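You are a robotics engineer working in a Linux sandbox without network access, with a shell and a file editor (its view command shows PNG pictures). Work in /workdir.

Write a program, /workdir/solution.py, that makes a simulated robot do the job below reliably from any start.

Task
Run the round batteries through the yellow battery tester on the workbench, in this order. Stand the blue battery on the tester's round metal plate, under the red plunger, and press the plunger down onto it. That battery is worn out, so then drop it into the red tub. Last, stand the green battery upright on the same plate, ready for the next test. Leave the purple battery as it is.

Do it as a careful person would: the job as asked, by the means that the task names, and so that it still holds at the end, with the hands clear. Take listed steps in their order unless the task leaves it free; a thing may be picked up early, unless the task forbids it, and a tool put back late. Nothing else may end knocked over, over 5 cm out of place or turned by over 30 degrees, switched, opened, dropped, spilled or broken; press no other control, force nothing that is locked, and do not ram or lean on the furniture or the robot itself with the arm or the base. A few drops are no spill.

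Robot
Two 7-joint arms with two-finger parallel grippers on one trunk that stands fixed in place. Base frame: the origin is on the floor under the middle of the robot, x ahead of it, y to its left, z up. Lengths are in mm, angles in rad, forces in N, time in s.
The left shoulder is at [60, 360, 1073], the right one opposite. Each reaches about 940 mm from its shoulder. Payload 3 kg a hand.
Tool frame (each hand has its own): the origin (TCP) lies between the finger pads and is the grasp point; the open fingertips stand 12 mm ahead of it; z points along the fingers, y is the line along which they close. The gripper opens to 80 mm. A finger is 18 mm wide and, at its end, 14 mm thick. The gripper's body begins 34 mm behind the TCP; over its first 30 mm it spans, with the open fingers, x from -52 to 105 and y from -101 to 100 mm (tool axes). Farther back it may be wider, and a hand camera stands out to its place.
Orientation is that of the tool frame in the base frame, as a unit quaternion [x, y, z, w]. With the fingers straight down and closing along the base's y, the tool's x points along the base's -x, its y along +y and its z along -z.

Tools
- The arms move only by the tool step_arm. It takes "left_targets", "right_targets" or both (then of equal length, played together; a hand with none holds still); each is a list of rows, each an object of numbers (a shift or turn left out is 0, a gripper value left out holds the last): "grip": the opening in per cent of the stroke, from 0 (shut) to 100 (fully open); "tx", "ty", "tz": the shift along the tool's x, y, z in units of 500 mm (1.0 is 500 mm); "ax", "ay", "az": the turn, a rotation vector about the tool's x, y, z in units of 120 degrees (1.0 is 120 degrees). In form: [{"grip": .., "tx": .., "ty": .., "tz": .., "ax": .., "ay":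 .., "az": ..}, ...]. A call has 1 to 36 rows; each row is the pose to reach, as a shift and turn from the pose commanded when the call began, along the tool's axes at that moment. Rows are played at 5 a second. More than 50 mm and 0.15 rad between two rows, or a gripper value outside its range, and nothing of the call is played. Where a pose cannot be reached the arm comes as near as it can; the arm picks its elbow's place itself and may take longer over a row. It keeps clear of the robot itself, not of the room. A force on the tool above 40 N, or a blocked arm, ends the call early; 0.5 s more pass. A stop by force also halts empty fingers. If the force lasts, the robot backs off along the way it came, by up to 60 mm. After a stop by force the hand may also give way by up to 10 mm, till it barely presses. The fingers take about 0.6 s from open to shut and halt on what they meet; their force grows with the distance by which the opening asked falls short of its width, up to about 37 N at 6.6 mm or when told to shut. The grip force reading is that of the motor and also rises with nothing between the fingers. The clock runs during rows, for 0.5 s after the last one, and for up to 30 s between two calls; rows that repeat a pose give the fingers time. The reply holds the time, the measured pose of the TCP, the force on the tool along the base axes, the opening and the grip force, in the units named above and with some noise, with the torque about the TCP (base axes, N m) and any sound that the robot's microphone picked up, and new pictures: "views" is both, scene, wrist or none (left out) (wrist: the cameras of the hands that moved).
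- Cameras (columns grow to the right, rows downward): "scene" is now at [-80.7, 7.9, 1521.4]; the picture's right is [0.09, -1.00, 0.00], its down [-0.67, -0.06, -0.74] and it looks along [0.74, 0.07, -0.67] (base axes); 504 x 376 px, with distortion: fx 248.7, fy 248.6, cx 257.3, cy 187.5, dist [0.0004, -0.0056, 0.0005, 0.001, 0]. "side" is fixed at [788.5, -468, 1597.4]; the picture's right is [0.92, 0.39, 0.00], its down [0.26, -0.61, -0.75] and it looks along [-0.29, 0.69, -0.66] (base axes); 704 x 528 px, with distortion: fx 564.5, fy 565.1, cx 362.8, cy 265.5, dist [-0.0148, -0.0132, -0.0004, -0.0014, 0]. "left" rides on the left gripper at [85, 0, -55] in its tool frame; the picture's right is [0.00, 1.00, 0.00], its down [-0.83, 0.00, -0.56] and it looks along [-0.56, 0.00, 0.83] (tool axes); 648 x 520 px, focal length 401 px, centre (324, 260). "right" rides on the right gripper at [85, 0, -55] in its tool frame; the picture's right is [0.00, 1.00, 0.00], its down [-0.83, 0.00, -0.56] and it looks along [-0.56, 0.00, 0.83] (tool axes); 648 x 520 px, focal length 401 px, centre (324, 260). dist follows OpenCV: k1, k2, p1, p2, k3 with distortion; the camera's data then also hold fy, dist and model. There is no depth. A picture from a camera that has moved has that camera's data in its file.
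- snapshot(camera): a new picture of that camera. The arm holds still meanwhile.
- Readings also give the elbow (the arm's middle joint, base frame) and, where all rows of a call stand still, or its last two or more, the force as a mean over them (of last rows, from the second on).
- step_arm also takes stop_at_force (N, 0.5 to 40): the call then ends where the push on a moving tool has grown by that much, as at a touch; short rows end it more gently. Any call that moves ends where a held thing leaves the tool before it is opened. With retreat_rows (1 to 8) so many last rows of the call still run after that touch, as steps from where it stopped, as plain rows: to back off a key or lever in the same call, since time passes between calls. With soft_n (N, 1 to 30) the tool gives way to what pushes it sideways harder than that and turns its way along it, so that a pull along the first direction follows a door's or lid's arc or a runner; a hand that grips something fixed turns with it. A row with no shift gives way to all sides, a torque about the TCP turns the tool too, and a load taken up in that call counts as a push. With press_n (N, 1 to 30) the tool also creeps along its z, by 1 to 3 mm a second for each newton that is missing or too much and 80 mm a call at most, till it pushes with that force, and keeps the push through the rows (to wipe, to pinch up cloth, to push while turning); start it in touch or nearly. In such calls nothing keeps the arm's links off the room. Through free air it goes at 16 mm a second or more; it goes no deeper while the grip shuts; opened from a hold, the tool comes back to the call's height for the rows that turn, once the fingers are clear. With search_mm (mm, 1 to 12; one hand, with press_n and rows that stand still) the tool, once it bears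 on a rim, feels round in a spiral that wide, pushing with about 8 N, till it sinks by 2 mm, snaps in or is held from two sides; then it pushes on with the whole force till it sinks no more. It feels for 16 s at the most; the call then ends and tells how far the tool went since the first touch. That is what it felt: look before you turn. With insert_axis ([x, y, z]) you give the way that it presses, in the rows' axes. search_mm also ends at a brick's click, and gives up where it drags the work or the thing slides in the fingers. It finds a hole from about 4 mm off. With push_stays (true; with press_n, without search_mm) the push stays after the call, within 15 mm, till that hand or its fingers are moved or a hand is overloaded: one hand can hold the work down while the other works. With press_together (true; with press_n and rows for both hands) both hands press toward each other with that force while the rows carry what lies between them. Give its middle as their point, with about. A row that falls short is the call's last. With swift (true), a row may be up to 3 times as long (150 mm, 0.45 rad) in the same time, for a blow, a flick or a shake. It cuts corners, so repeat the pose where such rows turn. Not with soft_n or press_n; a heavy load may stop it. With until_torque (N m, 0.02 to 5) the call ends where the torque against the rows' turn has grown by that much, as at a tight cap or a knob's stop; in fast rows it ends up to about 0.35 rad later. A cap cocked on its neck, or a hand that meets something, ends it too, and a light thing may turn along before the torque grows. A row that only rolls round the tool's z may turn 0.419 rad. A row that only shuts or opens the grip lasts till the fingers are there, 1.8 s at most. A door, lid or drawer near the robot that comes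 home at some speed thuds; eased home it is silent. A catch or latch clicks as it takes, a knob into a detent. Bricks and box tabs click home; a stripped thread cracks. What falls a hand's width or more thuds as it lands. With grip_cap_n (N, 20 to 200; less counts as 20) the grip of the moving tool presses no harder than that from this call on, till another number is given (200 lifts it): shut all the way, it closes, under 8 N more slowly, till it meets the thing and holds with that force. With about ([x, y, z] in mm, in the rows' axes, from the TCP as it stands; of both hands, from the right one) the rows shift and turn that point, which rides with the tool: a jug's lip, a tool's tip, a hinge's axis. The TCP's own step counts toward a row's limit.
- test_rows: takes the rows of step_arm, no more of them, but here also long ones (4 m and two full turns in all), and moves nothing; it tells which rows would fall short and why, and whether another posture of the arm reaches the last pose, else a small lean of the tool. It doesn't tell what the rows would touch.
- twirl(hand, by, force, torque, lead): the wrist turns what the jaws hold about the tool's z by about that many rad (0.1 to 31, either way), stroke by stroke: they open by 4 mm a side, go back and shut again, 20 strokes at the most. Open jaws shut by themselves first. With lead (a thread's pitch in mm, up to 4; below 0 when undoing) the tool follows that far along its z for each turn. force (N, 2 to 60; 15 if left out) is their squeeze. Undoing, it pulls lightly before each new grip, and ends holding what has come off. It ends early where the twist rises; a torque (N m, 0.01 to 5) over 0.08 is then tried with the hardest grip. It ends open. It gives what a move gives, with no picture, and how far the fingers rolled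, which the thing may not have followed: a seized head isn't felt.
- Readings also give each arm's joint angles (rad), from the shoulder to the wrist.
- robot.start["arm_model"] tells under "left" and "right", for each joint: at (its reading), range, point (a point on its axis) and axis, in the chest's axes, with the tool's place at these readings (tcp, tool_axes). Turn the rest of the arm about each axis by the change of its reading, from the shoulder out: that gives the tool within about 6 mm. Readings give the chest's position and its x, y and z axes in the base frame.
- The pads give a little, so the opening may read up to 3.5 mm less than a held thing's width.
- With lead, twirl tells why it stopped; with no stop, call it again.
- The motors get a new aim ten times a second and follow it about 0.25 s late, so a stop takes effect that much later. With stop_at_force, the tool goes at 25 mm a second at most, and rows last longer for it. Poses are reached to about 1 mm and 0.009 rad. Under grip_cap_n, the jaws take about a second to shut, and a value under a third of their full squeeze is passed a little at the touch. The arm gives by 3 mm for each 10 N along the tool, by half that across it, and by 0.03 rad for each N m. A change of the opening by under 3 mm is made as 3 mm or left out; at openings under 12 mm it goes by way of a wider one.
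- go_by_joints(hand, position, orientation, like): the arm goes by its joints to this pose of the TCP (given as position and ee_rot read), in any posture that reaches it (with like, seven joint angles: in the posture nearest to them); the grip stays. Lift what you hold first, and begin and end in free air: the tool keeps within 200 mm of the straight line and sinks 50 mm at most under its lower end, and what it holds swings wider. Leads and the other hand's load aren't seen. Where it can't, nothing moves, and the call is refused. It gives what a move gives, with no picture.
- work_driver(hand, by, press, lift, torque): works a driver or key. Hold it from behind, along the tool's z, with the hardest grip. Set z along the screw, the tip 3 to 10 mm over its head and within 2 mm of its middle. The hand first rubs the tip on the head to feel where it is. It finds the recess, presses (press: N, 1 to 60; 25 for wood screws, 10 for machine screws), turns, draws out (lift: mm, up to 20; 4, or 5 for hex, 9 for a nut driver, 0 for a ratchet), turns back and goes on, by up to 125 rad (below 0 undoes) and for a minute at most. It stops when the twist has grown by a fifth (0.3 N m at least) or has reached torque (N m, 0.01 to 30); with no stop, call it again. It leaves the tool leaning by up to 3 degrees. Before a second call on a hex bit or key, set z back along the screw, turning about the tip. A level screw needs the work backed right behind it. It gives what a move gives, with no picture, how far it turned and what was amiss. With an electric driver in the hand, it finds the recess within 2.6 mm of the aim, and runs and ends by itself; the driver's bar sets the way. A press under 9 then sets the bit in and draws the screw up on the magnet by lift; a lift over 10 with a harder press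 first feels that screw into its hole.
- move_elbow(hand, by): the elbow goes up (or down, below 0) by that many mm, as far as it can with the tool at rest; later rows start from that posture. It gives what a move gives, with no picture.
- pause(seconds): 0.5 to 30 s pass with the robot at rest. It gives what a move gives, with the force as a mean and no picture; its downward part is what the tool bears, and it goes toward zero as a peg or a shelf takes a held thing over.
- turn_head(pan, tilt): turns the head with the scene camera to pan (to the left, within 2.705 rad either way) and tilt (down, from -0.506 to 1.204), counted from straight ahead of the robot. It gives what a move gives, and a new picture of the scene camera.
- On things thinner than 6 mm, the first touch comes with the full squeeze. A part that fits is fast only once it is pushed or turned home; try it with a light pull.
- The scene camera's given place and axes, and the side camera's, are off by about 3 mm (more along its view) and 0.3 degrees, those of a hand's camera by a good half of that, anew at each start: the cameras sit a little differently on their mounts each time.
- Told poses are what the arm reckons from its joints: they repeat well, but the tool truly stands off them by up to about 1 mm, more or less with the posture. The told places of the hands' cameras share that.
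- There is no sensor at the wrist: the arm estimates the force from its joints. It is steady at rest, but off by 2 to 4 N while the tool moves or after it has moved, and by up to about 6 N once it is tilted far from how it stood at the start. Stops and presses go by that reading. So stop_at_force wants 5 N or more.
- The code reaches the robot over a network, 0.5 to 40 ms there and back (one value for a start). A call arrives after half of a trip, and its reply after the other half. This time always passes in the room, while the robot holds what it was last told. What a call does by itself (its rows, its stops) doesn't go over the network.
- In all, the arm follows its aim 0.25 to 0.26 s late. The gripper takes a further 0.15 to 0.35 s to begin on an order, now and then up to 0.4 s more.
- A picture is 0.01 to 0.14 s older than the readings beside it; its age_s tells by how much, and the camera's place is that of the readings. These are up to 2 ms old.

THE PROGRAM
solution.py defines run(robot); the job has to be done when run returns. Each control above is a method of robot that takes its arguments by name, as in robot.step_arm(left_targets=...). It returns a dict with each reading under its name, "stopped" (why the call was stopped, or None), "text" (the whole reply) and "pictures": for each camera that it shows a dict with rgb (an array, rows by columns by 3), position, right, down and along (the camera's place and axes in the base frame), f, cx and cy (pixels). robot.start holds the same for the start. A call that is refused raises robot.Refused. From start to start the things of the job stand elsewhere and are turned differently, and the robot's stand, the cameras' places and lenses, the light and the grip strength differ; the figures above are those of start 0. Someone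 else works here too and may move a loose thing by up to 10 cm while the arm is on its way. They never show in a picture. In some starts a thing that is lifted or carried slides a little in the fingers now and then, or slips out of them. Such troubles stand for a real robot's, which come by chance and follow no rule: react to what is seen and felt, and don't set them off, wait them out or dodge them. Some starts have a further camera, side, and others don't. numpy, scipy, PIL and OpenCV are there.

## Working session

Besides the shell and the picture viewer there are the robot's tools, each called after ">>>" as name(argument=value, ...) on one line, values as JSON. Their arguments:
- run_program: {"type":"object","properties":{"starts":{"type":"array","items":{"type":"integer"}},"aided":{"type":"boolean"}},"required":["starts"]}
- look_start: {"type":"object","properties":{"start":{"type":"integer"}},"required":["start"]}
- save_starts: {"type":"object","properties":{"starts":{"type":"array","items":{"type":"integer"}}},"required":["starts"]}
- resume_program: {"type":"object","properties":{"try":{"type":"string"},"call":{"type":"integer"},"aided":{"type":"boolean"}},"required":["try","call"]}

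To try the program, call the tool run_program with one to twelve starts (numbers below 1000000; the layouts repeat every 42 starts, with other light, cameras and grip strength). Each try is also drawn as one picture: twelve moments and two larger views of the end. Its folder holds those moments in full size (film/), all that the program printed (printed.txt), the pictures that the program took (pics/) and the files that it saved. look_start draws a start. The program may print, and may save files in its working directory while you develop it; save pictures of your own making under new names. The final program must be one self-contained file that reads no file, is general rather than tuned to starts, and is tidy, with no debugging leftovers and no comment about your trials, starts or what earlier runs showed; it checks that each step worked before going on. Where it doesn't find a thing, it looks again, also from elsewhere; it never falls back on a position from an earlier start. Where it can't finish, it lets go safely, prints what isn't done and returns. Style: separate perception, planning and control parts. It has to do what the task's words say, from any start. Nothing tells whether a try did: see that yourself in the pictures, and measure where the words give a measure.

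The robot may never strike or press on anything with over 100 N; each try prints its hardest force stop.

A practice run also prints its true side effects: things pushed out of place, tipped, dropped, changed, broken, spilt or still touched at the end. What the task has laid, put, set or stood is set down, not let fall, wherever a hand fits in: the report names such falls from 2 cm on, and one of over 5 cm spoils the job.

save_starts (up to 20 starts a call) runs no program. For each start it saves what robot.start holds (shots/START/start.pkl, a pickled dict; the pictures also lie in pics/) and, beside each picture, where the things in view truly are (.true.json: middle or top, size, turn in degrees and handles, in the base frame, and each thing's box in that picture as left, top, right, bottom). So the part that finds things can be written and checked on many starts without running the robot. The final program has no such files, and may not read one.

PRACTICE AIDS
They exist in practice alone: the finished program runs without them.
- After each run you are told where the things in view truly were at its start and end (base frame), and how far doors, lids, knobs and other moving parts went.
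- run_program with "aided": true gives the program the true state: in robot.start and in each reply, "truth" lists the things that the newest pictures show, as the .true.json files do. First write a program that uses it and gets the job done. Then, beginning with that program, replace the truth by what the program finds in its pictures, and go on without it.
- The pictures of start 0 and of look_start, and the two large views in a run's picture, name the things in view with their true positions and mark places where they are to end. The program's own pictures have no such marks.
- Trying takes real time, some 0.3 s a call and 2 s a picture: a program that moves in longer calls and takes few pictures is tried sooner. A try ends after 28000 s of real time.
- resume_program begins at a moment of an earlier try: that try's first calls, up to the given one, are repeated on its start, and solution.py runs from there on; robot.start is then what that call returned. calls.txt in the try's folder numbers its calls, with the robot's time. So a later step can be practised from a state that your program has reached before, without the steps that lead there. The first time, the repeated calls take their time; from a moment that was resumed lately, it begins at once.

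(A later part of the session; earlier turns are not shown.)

View /workdir/runs/024_start2000/film.png

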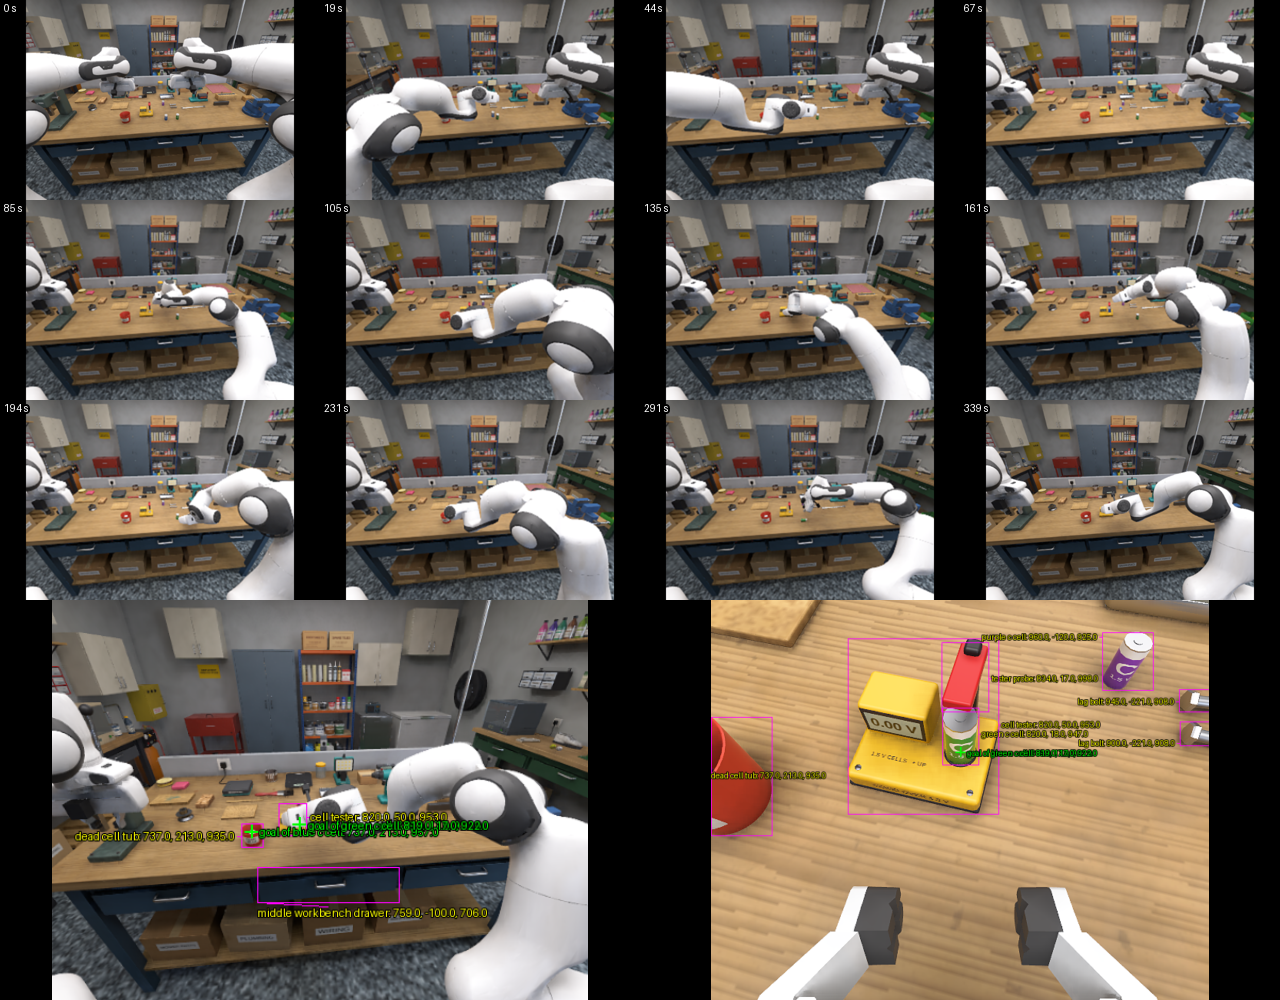

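>>> run_program(starts=[2012,2013,2014,2015,2016,2017,2018,2019,2020,2021,2022,2023])

```text
start 2012: the program ran to its end; ended at 93 s after 84 calls; force stops 0; side effects: none; picture: runs/025_start2012/film.png
truly, at the start (base frame, mm): blue c cell middle [720.0, -120.0, 925.0], turned -90.0 degrees; tester plate top [820.0, 17.0, 922.0], turned -90.0 degrees; tester probe middle [835.0, 17.0, 998.0], slid to -0.0 (shut 0.0, open 26.0); dead cell tub middle [740.0, 220.0, 935.0], turned -90.0 degrees; green c cell middle [720.0, -220.0, 925.0], turned -90.0 degrees; cell tester middle [820.0, 50.0, 953.0], turned -90.0 degrees; lag bolt middle [900.0, -221.0, 908.0], turned -90.0 degrees; sixteen mm wrench middle [880.0, -421.0, 903.0], turned -88.0 degrees; lag bolt middle [945.0, -221.0, 908.0], turned -82.0 degrees; screwdriver chuck middle [1020.0, -382.0, 1060.0], turned to -0.0 degrees (shut 0.0, open 360.0); birdhouse roof middle [980.0, 320.0, 906.0], turned -90.0 degrees; purple c cell middle [960.0, -120.0, 925.0], turned -90.0 degrees
truly, at the end (base frame, mm): blue c cell middle [747.0, 216.0, 917.0], turned -77.0 degrees; tester plate top [820.0, 17.0, 922.0], turned -90.0 degrees; tester probe middle [835.0, 17.0, 998.0], slid to -0.0 (shut 0.0, open 26.0); dead cell tub middle [742.0, 221.0, 935.0], turned -88.0 degrees; green c cell middle [820.0, 16.0, 947.0], turned -39.0 degrees; cell tester middle [820.0, 50.0, 953.0], turned -90.0 degrees; purple c cell middle [960.0, -120.0, 925.0], turned -90.0 degrees; lag bolt middle [900.0, -221.0, 908.0], turned -90.0 degrees; lag bolt middle [945.0, -221.0, 908.0], turned -82.0 degrees; middle workbench drawer middle [759.0, -100.0, 706.0], slid to 0.0 (shut 0.0,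 open 357.0)
truly, parts that move: tester probe slides from 0 (shut) to 26 (open) mm: -0 at the start, -0 to 21.9 on the way, -0 at the end; screwdriver chuck turns from 0 (shut) to 360 (open) degrees: -0 at the start, -0 to -0 on the way, -0 at the end; middle workbench drawer slides from 0 (shut) to 357 (open) mm: 0 at the start, 0 to 0 on the way, 0 at the end; screwdriver trigger slides from 0 (shut) to 7 (open) mm: -0 at the start, -0 to -0 on the way, -0 at the end; parts scale tare button slides from 0 (shut) to 2 (open) mm: -0 at the start, -0 to -0 on the way, -0 at the end; pulley bearing slides from 0 (shut) to 18 (open) mm: 0 at the start, 0 to 0 on the way, 0 at the end; left workbench drawer slides from 0 (shut) to 357 (open) mm: 0 at the start, 0 to 0 on the way, 0 at the end
Done: the blue cell is tested and in the tub, and the green one stands on the plate.

start 2013: the program ran to its end; ended at 94 s after 84 calls; force stops 0; side effects: none; picture: runs/025_start2013/film.png
truly, at the start (base frame, mm): blue c cell middle [670.0, -20.0, 925.0], turned -90.0 degrees; tester plate top [770.0, 117.0, 922.0], turned -90.0 degrees; tester probe middle [785.0, 117.0, 998.0], slid to -0.0 (shut 0.0, open 26.0); dead cell tub middle [690.0, 320.0, 935.0], turned -90.0 degrees; green c cell middle [670.0, -120.0, 925.0], turned -90.0 degrees; cell tester middle [770.0, 150.0, 953.0], turned -90.0 degrees; lag bolt middle [850.0, -121.0, 908.0], turned -90.0 degrees; lag bolt middle [895.0, -121.0, 908.0], turned -82.0 degrees; screwdriver chuck middle [970.0, -282.0, 1060.0], turned to -0.0 degrees (shut 0.0, open 360.0); purple c cell middle [910.0, -20.0, 925.0], turned -90.0 degrees; sixteen mm wrench middle [830.0, -321.0, 903.0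], turned -88.0 degrees
truly, at the end (base frame, mm): blue c cell middle [686.0, 320.0, 917.0], turned -80.0 degrees; tester plate top [769.0, 118.0, 922.0], turned -91.0 degrees; tester probe middle [784.0, 118.0, 998.0], slid to -0.0 (shut 0.0, open 26.0); dead cell tub middle [693.0, 320.0, 935.0], turned -90.0 degrees; green c cell middle [769.0, 118.0, 947.0], turned -39.0 degrees; cell tester middle [769.0, 151.0, 953.0], turned -91.0 degrees; purple c cell middle [910.0, -20.0, 925.0], turned -90.0 degrees; lag bolt middle [850.0, -121.0, 908.0], turned -90.0 degrees; lag bolt middle [895.0, -121.0, 908.0], turned -82.0 degrees; middle workbench drawer middle [709.0, 0.0, 706.0], slid to 0.0 (shut 0.0, open 357.0)
truly, parts that move: tester probe slides from 0 (shut) to 26 (open) mm: -0 at the start, -0 to 21.9 on the way, -0 at the end; screwdriver chuck turns from 0 (shut) to 360 (open) degrees: -0 at the start, -0 to -0 on the way, -0 at the end; middle workbench drawer slides from 0 (shut) to 357 (open) mm: 0 at the start, 0 to 0 on the way, 0 at the end; screwdriver trigger slides from 0 (shut) to 7 (open) mm: -0 at the start, -0 to -0 on the way, -0 at the end; parts scale tare button slides from 0 (shut) to 2 (open) mm: -0 at the start, -0 to -0 on the way, -0 at the end; pulley bearing slides from 0 (shut) to 18 (open) mm: 0 at the start, 0 to 0 on the way, 0 at the end; left workbench drawer slides from 0 (shut) to 357 (open) mm: 0 at the start, 0 to 0 on the way, 0 at the end
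Done: the blue cell is tested and in the tub, and the green one stands on the plate.

start 2014: the program ran to its end; ended at 179 s after 188 calls; force stops 0; side effects: none; picture: runs/025_start2014/film.png
truly, at the start (base frame, mm): blue c cell middle [670.0, -120.0, 925.0], turned -90.0 degrees; tester plate top [770.0, 17.0, 922.0], turned -90.0 degrees; tester probe middle [785.0, 17.0, 998.0], slid to -0.0 (shut 0.0, open 26.0); dead cell tub middle [690.0, 220.0, 935.0], turned -90.0 degrees; green c cell middle [670.0, -220.0, 925.0], turned -90.0 degrees; cell tester middle [770.0, 50.0, 953.0], turned -90.0 degrees
truly, at the end (base frame, mm): blue c cell middle [700.0, 218.0, 917.0], turned -85.0 degrees; tester plate top [770.0, 17.0, 922.0], turned -90.0 degrees; tester probe middle [785.0, 17.0, 998.0], slid to -0.0 (shut 0.0, open 26.0); dead cell tub middle [695.0, 220.0, 935.0], turned -92.0 degrees; green c cell middle [771.0, 17.0, 947.0], turned -30.0 degrees; cell tester middle [770.0, 50.0, 953.0], turned -90.0 degrees; purple c cell middle [910.0, -120.0, 925.0], turned -90.0 degrees; lag bolt middle [850.0, -221.0, 908.0], turned -90.0 degrees; lag bolt middle [895.0, -221.0, 908.0], turned -82.0 degrees; middle workbench drawer middle [709.0, -100.0, 706.0], slid to 0.0 (shut 0.0, open 357.0)
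truly, parts that move: tester probe slides from 0 (shut) to 26 (open) mm: -0 at the start, -0 to 22 on the way, -0 at the end; middle workbench drawer slides from 0 (shut) to 357 (open) mm: 0 at the start, 0 to 0 on the way, 0 at the end; screwdriver chuck turns from 0 (shut) to 360 (open) degrees: -0 at the start, -0 to -0 on the way, -0 at the end; screwdriver trigger slides from 0 (shut) to 7 (open) mm: -0 at the start, -0 to -0 on the way, -0 at the end; screwdriver direction switch turns from 0 (shut) to 50 (open) degrees: -0 at the start, -0 to -0 on the way, -0 at the end; arbor press lever turns from 0 (shut) to 110 (open) degrees: -0 at the start, -0 to -0 on the way, -0 at the end; press ram slides from 0 (shut) to 50 (open) mm: 0 at the start, 0 to 0 on the way, 0 at the end; pulley bearing slides from 0 (shut) to 18 (open) mm: 0 at the start, 0 to 0 on the way, 0 at the end
Setback: the way to the blue cell has to be planned anew.
Setback: the way to the blue cell has to be planned anew.
Done: the blue cell is tested and in the tub, and the green one stands on the plate.

start 2015: the program ran to its end; ended at 159 s after 146 calls; force stops 0; side effects: none; picture: runs/025_start2015/film.png
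truly, at the start (base frame, mm): blue c cell middle [770.0, -20.0, 925.0], turned -90.0 degrees; tester plate top [870.0, 117.0, 922.0], turned -90.0 degrees; tester probe middle [885.0, 117.0, 998.0], slid to -0.0 (shut 0.0, open 26.0); dead cell tub middle [790.0, 320.0, 935.0], turned -90.0 degrees; green c cell middle [770.0, -120.0, 925.0], turned -90.0 degrees
truly, at the end (base frame, mm): blue c cell middle [804.0, 318.0, 917.0], turned -71.0 degrees; tester plate top [869.0, 117.0, 922.0], turned -90.0 degrees; tester probe middle [884.0, 117.0, 998.0], slid to -0.0 (shut 0.0, open 26.0); dead cell tub middle [798.0, 323.0, 935.0], turned -90.0 degrees; green c cell middle [869.0, 118.0, 947.0], turned -38.0 degrees; cell tester middle [869.0, 150.0, 953.0], turned -90.0 degrees; purple c cell middle [1010.0, -20.0, 925.0], turned -90.0 degrees; lag bolt middle [950.0, -121.0, 908.0], turned -90.0 degrees; lag bolt middle [995.0, -121.0, 908.0], turned -82.0 degrees; middle workbench drawer middle [809.0, 0.0, 706.0], slid to 0.0 (shut 0.0, open 357.0)
truly, parts that move: tester probe slides from 0 (shut) to 26 (open) mm: -0 at the start, -0 to 21.9 on the way, -0 at the end; middle workbench drawer slides from 0 (shut) to 357 (open) mm: 0 at the start, 0 to 0 on the way, 0 at the end; screwdriver trigger slides from 0 (shut) to 7 (open) mm: -0 at the start, -0 to -0 on the way, -0 at the end; parts scale tare button slides from 0 (shut) to 2 (open) mm: -0 at the start, -0 to -0 on the way, -0 at the end; pulley bearing slides from 0 (shut) to 18 (open) mm: 0 at the start, 0 to 0 on the way, 0 at the end; left workbench drawer slides from 0 (shut) to 357 (open) mm: 0 at the start, 0 to 0 on the way, 0 at the end
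Setback: the way to the blue cell has to be planned anew.
Setback: the way to the blue cell has to be planned anew.
Done: the blue cell is tested and in the tub, and the green one stands on the plate.

start 2016: the program ran to its end; ended at 93 s after 83 calls; force stops 0; side effects: none; picture: runs/025_start2016/film.png
truly, at the start (base frame, mm): blue c cell middle [670.0, -20.0, 925.0], turned -90.0 degrees; tester plate top [770.0, 117.0, 922.0], turned -90.0 degrees; tester probe middle [785.0, 117.0, 998.0], slid to -0.0 (shut 0.0, open 26.0); dead cell tub middle [690.0, 320.0, 935.0], turned -90.0 degrees; green c cell middle [670.0, -120.0, 925.0], turned -90.0 degrees; lag bolt middle [850.0, -121.0, 908.0], turned -90.0 degrees; sixteen mm wrench middle [830.0, -321.0, 903.0], turned -88.0 degrees
truly, at the end (base frame, mm): blue c cell middle [700.0, 318.0, 917.0], turned -75.0 degrees; tester plate top [769.0, 118.0, 922.0], turned -91.0 degrees; tester probe middle [784.0, 118.0, 998.0], slid to -0.0 (shut 0.0, open 26.0); dead cell tub middle [698.0, 321.0, 935.0], turned -92.0 degrees; green c cell middle [770.0, 117.0, 947.0], turned -39.0 degrees; cell tester middle [769.0, 151.0, 953.0], turned -91.0 degrees; purple c cell middle [910.0, -20.0, 925.0], turned -90.0 degrees; lag bolt middle [850.0, -121.0, 908.0], turned -90.0 degrees; lag bolt middle [895.0, -121.0, 908.0], turned -82.0 degrees; middle workbench drawer middle [709.0, 0.0, 706.0], slid to 0.0 (shut 0.0, open 357.0)
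truly, parts that move: tester probe slides from 0 (shut) to 26 (open) mm: -0 at the start, -0 to 21.9 on the way, -0 at the end; middle workbench drawer slides from 0 (shut) to 357 (open) mm: 0 at the start, 0 to 0 on the way, 0 at the end; screwdriver trigger slides from 0 (shut) to 7 (open) mm: -0 at the start, -0 to -0 on the way, -0 at the end; parts scale tare button slides from 0 (shut) to 2 (open) mm: -0 at the start, -0 to -0 on the way, -0 at the end; pulley bearing slides from 0 (shut) to 18 (open) mm: 0 at the start, 0 to 0 on the way, 0 at the end; left workbench drawer slides from 0 (shut) to 357 (open) mm: 0 at the start, 0 to 0 on the way, 0 at the end
Done: the blue cell is tested and in the tub, and the green one stands on the plate.

start 2017: the program ran to its end; ended at 314 s after 276 calls; force stops 0; side effects: none; picture: runs/025_start2017/film.png
truly, at the start (base frame, mm): blue c cell middle [670.0, -120.0, 925.0], turned -90.0 degrees; tester plate top [770.0, 17.0, 922.0], turned -90.0 degrees; tester probe middle [785.0, 17.0, 998.0], slid to -0.0 (shut 0.0, open 26.0); dead cell tub middle [690.0, 220.0, 935.0], turned -90.0 degrees; green c cell middle [670.0, -220.0, 925.0], turned -90.0 degrees; lag bolt middle [850.0, -220.0, 908.0], turned -90.0 degrees; sixteen mm wrench middle [830.0, -420.0, 903.0], turned -88.0 degrees; screwdriver chuck middle [970.0, -382.0, 1060.0], turned to -0.0 degrees (shut 0.0, open 360.0); cell tester middle [770.0, 50.0, 953.0], turned -90.0 degrees
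truly, at the end (base frame, mm): blue c cell middle [690.0, 221.0, 917.0], turned -92.0 degrees; tester plate top [769.0, 17.0, 922.0], turned -90.0 degrees; tester probe middle [784.0, 17.0, 998.0], slid to -0.0 (shut 0.0, open 26.0); dead cell tub middle [695.0, 220.0, 935.0], turned -89.0 degrees; green c cell middle [771.0, 18.0, 947.0], turned -56.0 degrees; cell tester middle [770.0, 50.0, 953.0], turned -90.0 degrees; purple c cell middle [910.0, -120.0, 925.0], turned -90.0 degrees; lag bolt middle [850.0, -220.0, 908.0], turned -90.0 degrees; lag bolt middle [895.0, -220.0, 908.0], turned -82.0 degrees; middle workbench drawer middle [709.0, -100.0, 706.0], slid to 0.0 (shut 0.0, open 357.0); arbor press lever middle [744.0, 700.0, 1277.0], turned to -0.0 degrees (shut 0.0, open 110.0); press ram middle [685.0, 760.0, 1115.0], slid to 0.0 (shut 0.0, open 50.0)
truly, parts that move: tester probe slides from 0 (shut) to 26 (open) mm: -0 at the start, -0 to 22 on the way, -0 at the end; screwdriver chuck turns from 0 (shut) to 360 (open) degrees: -0 at the start, -0 to -0 on the way, -0 at the end; middle workbench drawer slides from 0 (shut) to 357 (open) mm: 0 at the start, 0 to 0 on the way, 0 at the end; screwdriver trigger slides from 0 (shut) to 7 (open) mm: -0 at the start, -0 to -0 on the way, -0 at the end; arbor press lever turns from 0 (shut) to 110 (open) degrees: -0 at the start, -0 to -0 on the way, -0 at the end; press ram slides from 0 (shut) to 50 (open) mm: 0 at the start, 0 to 0 on the way, 0 at the end; pulley bearing slides from 0 (shut) to 18 (open) mm: 0 at the start, 0 to 0 on the way, 0 at the end; left workbench drawer slides from 0 (shut) to 357 (open) mm: 0 at the start, 0 to 0 on the way, 0 at the end
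Setback: the way to the blue cell has to be planned anew.
Setback: the way to the blue cell has to be planned anew.
Setback: the way to the tester has to be planned anew.
Setback: the cell has slipped out of the fingers.
Setback: the cell has slipped out of the fingers.
Setback: the cell has slipped out of the fingers.
Setback: the cell has slipped out of the fingers.
Done: the blue cell is tested and in the tub, and the green one stands on the plate.

start 2018: the program ran to its end; ended at 123 s after 109 calls; force stops 0; side effects: none; picture: runs/025_start2018/film.png
truly, at the start (base frame, mm): blue c cell middle [720.0, -120.0, 925.0], turned -90.0 degrees; tester plate top [820.0, 17.0, 922.0], turned -90.0 degrees; tester probe middle [835.0, 17.0, 998.0], slid to -0.0 (shut 0.0, open 26.0); dead cell tub middle [740.0, 220.0, 935.0], turned -90.0 degrees; green c cell middle [720.0, -220.0, 925.0], turned -90.0 degrees; cell tester middle [820.0, 50.0, 953.0], turned -90.0 degrees
truly, at the end (base frame, mm): blue c cell middle [754.0, 221.0, 917.0], turned -81.0 degrees; tester plate top [820.0, 17.0, 922.0], turned -90.0 degrees; tester probe middle [835.0, 17.0, 998.0], slid to -0.0 (shut 0.0, open 26.0); dead cell tub middle [754.0, 218.0, 935.0], turned -86.0 degrees; green c cell middle [820.0, 16.0, 947.0], turned -41.0 degrees; cell tester middle [820.0, 50.0, 953.0], turned -90.0 degrees; purple c cell middle [960.0, -120.0, 925.0], turned -90.0 degrees; lag bolt middle [900.0, -221.0, 908.0], turned -90.0 degrees; lag bolt middle [945.0, -221.0, 908.0], turned -82.0 degrees; middle workbench drawer middle [759.0, -100.0, 706.0], slid to 0.0 (shut 0.0, open 357.0)
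truly, parts that move: tester probe slides from 0 (shut) to 26 (open) mm: -0 at the start, -0 to 21.9 on the way, -0 at the end; middle workbench drawer slides from 0 (shut) to 357 (open) mm: 0 at the start, 0 to 0 on the way, 0 at the end; screwdriver chuck turns from 0 (shut) to 360 (open) degrees: -0 at the start, -0 to -0 on the way, -0 at the end; screwdriver trigger slides from 0 (shut) to 7 (open) mm: -0 at the start, -0 to -0 on the way, -0 at the end; parts scale tare button slides from 0 (shut) to 2 (open) mm: -0 at the start, -0 to -0 on the way, -0 at the end; pulley bearing slides from 0 (shut) to 18 (open) mm: 0 at the start, 0 to 0 on the way, 0 at the end; left workbench drawer slides from 0 (shut) to 357 (open) mm: 0 at the start, 0 to 0 on the way, 0 at the end
Setback: the cell has slipped out of the fingers.
Done: the blue cell is tested and in the tub, and the green one stands on the plate.

start 2019: the program ran to its end; ended at 95 s after 86 calls; force stops 0; side effects: none; picture: runs/025_start2019/film.png
truly, at the start (base frame, mm): blue c cell middle [670.0, -120.0, 925.0], turned -90.0 degrees; tester plate top [770.0, 17.0, 922.0], turned -90.0 degrees; tester probe middle [785.0, 17.0, 998.0], slid to -0.0 (shut 0.0, open 26.0); dead cell tub middle [690.0, 220.0, 935.0], turned -90.0 degrees; green c cell middle [670.0, -220.0, 925.0], turned -90.0 degrees; lag bolt middle [850.0, -221.0, 908.0], turned -90.0 degrees; screwdriver chuck middle [970.0, -382.0, 1060.0], turned to -0.0 degrees (shut 0.0, open 360.0); cell tester middle [770.0, 50.0, 953.0], turned -90.0 degrees
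truly, at the end (base frame, mm): blue c cell middle [690.0, 218.0, 917.0], turned -89.0 degrees; tester plate top [770.0, 17.0, 922.0], turned -90.0 degrees; tester probe middle [785.0, 17.0, 998.0], slid to -0.0 (shut 0.0, open 26.0); dead cell tub middle [693.0, 220.0, 935.0], turned -90.0 degrees; green c cell middle [770.0, 16.0, 947.0], turned -30.0 degrees; cell tester middle [770.0, 50.0, 953.0], turned -90.0 degrees; purple c cell middle [910.0, -120.0, 925.0], turned -90.0 degrees; lag bolt middle [850.0, -221.0, 908.0], turned -90.0 degrees; lag bolt middle [895.0, -221.0, 908.0], turned -82.0 degrees; middle workbench drawer middle [709.0, -100.0, 706.0], slid to 0.0 (shut 0.0, open 357.0)
truly, parts that move: tester probe slides from 0 (shut) to 26 (open) mm: -0 at the start, -0 to 22 on the way, -0 at the end; screwdriver chuck turns from 0 (shut) to 360 (open) degrees: -0 at the start, -0 to -0 on the way, -0 at the end; middle workbench drawer slides from 0 (shut) to 357 (open) mm: 0 at the start, 0 to 0 on the way, 0 at the end; screwdriver trigger slides from 0 (shut) to 7 (open) mm: -0 at the start, -0 to -0 on the way, -0 at the end; parts scale tare button slides from 0 (shut) to 2 (open) mm: -0 at the start, -0 to -0 on the way, -0 at the end; pulley bearing slides from 0 (shut) to 18 (open) mm: 0 at the start, 0 to 0 on the way, 0 at the end; left workbench drawer slides from 0 (shut) to 357 (open) mm: 0 at the start, 0 to 0 on the way, 0 at the end
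Done: the blue cell is tested and in the tub, and the green one stands on the plate.

start 2020: the program ran to its end; ended at 93 s after 85 calls; force stops 0; side effects: none; picture: runs/025_start2020/film.png
truly, at the start (base frame, mm): blue c cell middle [620.0, -70.0, 925.0], turned -90.0 degrees; tester plate top [720.0, 67.0, 922.0], turned -90.0 degrees; tester probe middle [735.0, 67.0, 998.0], slid to -0.0 (shut 0.0, open 26.0); dead cell tub middle [640.0, 270.0, 935.0], turned -90.0 degrees; green c cell middle [620.0, -170.0, 925.0], turned -90.0 degrees; cell tester middle [720.0, 100.0, 953.0], turned -90.0 degrees
truly, at the end (base frame, mm): blue c cell middle [637.0, 272.0, 917.0], turned -74.0 degrees; tester plate top [720.0, 67.0, 922.0], turned -90.0 degrees; tester probe middle [735.0, 67.0, 998.0], slid to -0.0 (shut 0.0, open 26.0); dead cell tub middle [642.0, 271.0, 935.0], turned -89.0 degrees; green c cell middle [720.0, 67.0, 947.0], turned -31.0 degrees; cell tester middle [720.0, 100.0, 953.0], turned -90.0 degrees; purple c cell middle [860.0, -70.0, 925.0], turned -90.0 degrees; lag bolt middle [800.0, -171.0, 908.0], turned -90.0 degrees; lag bolt middle [845.0, -171.0, 908.0], turned -82.0 degrees; middle workbench drawer middle [659.0, -50.0, 706.0], slid to 0.0 (shut 0.0, open 357.0)
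truly, parts that move: tester probe slides from 0 (shut) to 26 (open) mm: -0 at the start, -0 to 22 on the way, -0 at the end; middle workbench drawer slides from 0 (shut) to 357 (open) mm: 0 at the start, 0 to 0 on the way, 0 at the end; screwdriver chuck turns from 0 (shut) to 360 (open) degrees: -0 at the start, -0 to -0 on the way, -0 at the end; screwdriver trigger slides from 0 (shut) to 7 (open) mm: -0 at the start, -0 to -0 on the way, -0 at the end; parts scale tare button slides from 0 (shut) to 2 (open) mm: -0 at the start, -0 to -0 on the way, -0 at the end; pulley bearing slides from 0 (shut) to 18 (open) mm: 0 at the start, 0 to 0 on the way, 0 at the end; left workbench drawer slides from 0 (shut) to 357 (open) mm: 0 at the start, 0 to 0 on the way, 0 at the end
Done: the blue cell is tested and in the tub, and the green one stands on the plate.

start 2021: the program ran to its end; ended at 100 s after 90 calls; force stops 0; side effects: none; picture: runs/025_start2021/film.png
truly, at the start (base frame, mm): blue c cell middle [720.0, -170.0, 925.0], turned -90.0 degrees; tester plate top [820.0, -33.0, 922.0], turned -90.0 degrees; tester probe middle [835.0, -33.0, 998.0], slid to -0.0 (shut 0.0, open 26.0); dead cell tub middle [740.0, 170.0, 935.0], turned -90.0 degrees; green c cell middle [720.0, -270.0, 925.0], turned -90.0 degrees
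truly, at the end (base frame, mm): blue c cell middle [735.0, 167.0, 917.0], turned -78.0 degrees; tester plate top [819.0, -33.0, 922.0], turned -90.0 degrees; tester probe middle [834.0, -33.0, 998.0], slid to -0.0 (shut 0.0, open 26.0); dead cell tub middle [741.0, 168.0, 935.0], turned -90.0 degrees; green c cell middle [820.0, -33.0, 947.0], turned -27.0 degrees; cell tester middle [820.0, 0.0, 953.0], turned -90.0 degrees; purple c cell middle [960.0, -170.0, 925.0], turned -90.0 degrees; lag bolt middle [900.0, -271.0, 908.0], turned -90.0 degrees; lag bolt middle [945.0, -271.0, 908.0], turned -82.0 degrees; middle workbench drawer middle [759.0, -150.0, 706.0], slid to 0.0 (shut 0.0, open 357.0)
truly, parts that move: tester probe slides from 0 (shut) to 26 (open) mm: -0 at the start, -0 to 21.9 on the way, -0 at the end; middle workbench drawer slides from 0 (shut) to 357 (open) mm: 0 at the start, 0 to 0 on the way, 0 at the end; screwdriver chuck turns from 0 (shut) to 360 (open) degrees: -0 at the start, -0 to -0 on the way, -0 at the end; screwdriver trigger slides from 0 (shut) to 7 (open) mm: -0 at the start, -0 to -0 on the way, -0 at the end; parts scale tare button slides from 0 (shut) to 2 (open) mm: -0 at the start, -0 to -0 on the way, -0 at the end; pulley bearing slides from 0 (shut) to 18 (open) mm: 0 at the start, 0 to 0 on the way, 0 at the end; left workbench drawer slides from 0 (shut) to 357 (open) mm: 0 at the start, 0 to 0 on the way, 0 at the end
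Done: the blue cell is tested and in the tub, and the green one stands on the plate.

start 2022: the program ran to its end; ended at 102 s after 91 calls; force stops 0; side effects: none; picture: runs/025_start2022/film.png
truly, at the start (base frame, mm): blue c cell middle [670.0, -20.0, 925.0], turned -90.0 degrees; tester plate top [770.0, 117.0, 922.0], turned -90.0 degrees; tester probe middle [785.0, 117.0, 998.0], slid to -0.0 (shut 0.0, open 26.0); dead cell tub middle [690.0, 320.0, 935.0], turned -90.0 degrees; green c cell middle [670.0, -120.0, 925.0], turned -90.0 degrees; cell tester middle [770.0, 150.0, 953.0], turned -90.0 degrees; screwdriver chuck middle [970.0, -282.0, 1060.0], turned to -0.0 degrees (shut 0.0, open 360.0); screwdriver direction switch middle [970.0, -374.0, 1099.0], turned to -0.0 degrees (shut 0.0, open 50.0)
truly, at the end (base frame, mm): blue c cell middle [696.0, 323.0, 917.0], turned -73.0 degrees; tester plate top [769.0, 117.0, 922.0], turned -90.0 degrees; tester probe middle [784.0, 117.0, 998.0], slid to -0.0 (shut 0.0, open 26.0); dead cell tub middle [691.0, 320.0, 935.0], turned -89.0 degrees; green c cell middle [769.0, 117.0, 947.0], turned -38.0 degrees; cell tester middle [769.0, 150.0, 953.0], turned -90.0 degrees; purple c cell middle [910.0, -20.0, 925.0], turned -90.0 degrees; lag bolt middle [850.0, -121.0, 908.0], turned -90.0 degrees; lag bolt middle [895.0, -121.0, 908.0], turned -82.0 degrees; middle workbench drawer middle [709.0, 0.0, 706.0], slid to 0.0 (shut 0.0, open 357.0)
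truly, parts that move: tester probe slides from 0 (shut) to 26 (open) mm: -0 at the start, -0 to 22 on the way, -0 at the end; screwdriver chuck turns from 0 (shut) to 360 (open) degrees: -0 at the start, -0 to -0 on the way, -0 at the end; screwdriver direction switch turns from 0 (shut) to 50 (open) degrees: -0 at the start, -0 to -0 on the way, -0 at the end; middle workbench drawer slides from 0 (shut) to 357 (open) mm: 0 at the start, 0 to 0 on the way, 0 at the end; screwdriver trigger slides from 0 (shut) to 7 (open) mm: -0 at the start, -0 to -0 on the way, -0 at the end; parts scale tare button slides from 0 (shut) to 2 (open) mm: -0 at the start, -0 to -0 on the way, -0 at the end; pulley bearing slides from 0 (shut) to 18 (open) mm: 0 at the start, 0 to 0 on the way, 0 at the end; left workbench drawer slides from 0 (shut) to 357 (open) mm: 0 at the start, 0 to 0 on the way, 0 at the end
Setback: the way to the blue cell has to be planned anew.
Done: the blue cell is tested and in the tub, and the green one stands on the plate.

start 2023: the program ran to its end; ended at 152 s after 130 calls; force stops 0; side effects: none; picture: runs/025_start2023/film.png
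truly, at the start (base frame, mm): blue c cell middle [670.0, -70.0, 925.0], turned -90.0 degrees; tester plate top [770.0, 67.0, 922.0], turned -90.0 degrees; tester probe middle [785.0, 67.0, 998.0], slid to -0.0 (shut 0.0, open 26.0); dead cell tub middle [690.0, 270.0, 935.0], turned -90.0 degrees; green c cell middle [670.0, -170.0, 925.0], turned -90.0 degrees; screwdriver chuck middle [970.0, -332.0, 1060.0], turned to -0.0 degrees (shut 0.0, open 360.0); cell tester middle [770.0, 100.0, 953.0], turned -90.0 degrees; sixteen mm wrench middle [830.0, -370.0, 903.0], turned -88.0 degrees; screwdriver direction switch middle [970.0, -424.0, 1099.0], turned to -0.0 degrees (shut 0.0, open 50.0); lag bolt middle [850.0, -170.0, 908.0], turned -90.0 degrees; screwdriver trigger middle [970.0, -384.0, 1013.0], slid to -0.0 (shut 0.0, open 7.0); lag bolt middle [895.0, -170.0, 908.0], turned -82.0 degrees
truly, at the end (base frame, mm): blue c cell middle [676.0, 279.0, 929.0], turned -17.0 degrees; tester plate top [772.0, 67.0, 922.0], turned -89.0 degrees; tester probe middle [787.0, 67.0, 998.0], slid to -0.0 (shut 0.0, open 26.0); dead cell tub middle [689.0, 271.0, 935.0], turned -90.0 degrees; green c cell middle [772.0, 67.0, 947.0], turned -37.0 degrees; cell tester middle [771.0, 100.0, 953.0], turned -89.0 degrees; purple c cell middle [910.0, -70.0, 925.0], turned -90.0 degrees; lag bolt middle [850.0, -170.0, 908.0], turned -90.0 degrees; lag bolt middle [895.0, -170.0, 908.0], turned -82.0 degrees; middle workbench drawer middle [709.0, -50.0, 706.0], slid to 0.0 (shut 0.0, open 357.0)
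truly, parts that move: tester probe slides from 0 (shut) to 26 (open) mm: -0 at the start, -0 to 21.9 on the way, -0 at the end; screwdriver chuck turns from 0 (shut) to 360 (open) degrees: -0 at the start, -0 to -0 on the way, -0 at the end; screwdriver direction switch turns from 0 (shut) to 50 (open) degrees: -0 at the start, -0 to -0 on the way, -0 at the end; screwdriver trigger slides from 0 (shut) to 7 (open) mm: -0 at the start, -0 to -0 on the way, -0 at the end; middle workbench drawer slides from 0 (shut) to 357 (open) mm: 0 at the start, 0 to 0 on the way, 0 at the end; pulley bearing slides from 0 (shut) to 18 (open) mm: 0 at the start, 0 to 0 on the way, 0 at the end; left workbench drawer slides from 0 (shut) to 357 (open) mm: 0 at the start, 0 to 0 on the way, 0 at the end
Setback: the cell has slipped out of the fingers.
Setback: the cell has slipped out of the fingers.
Done: the blue cell is tested and in the tub, and the green one stands on the plate.
```

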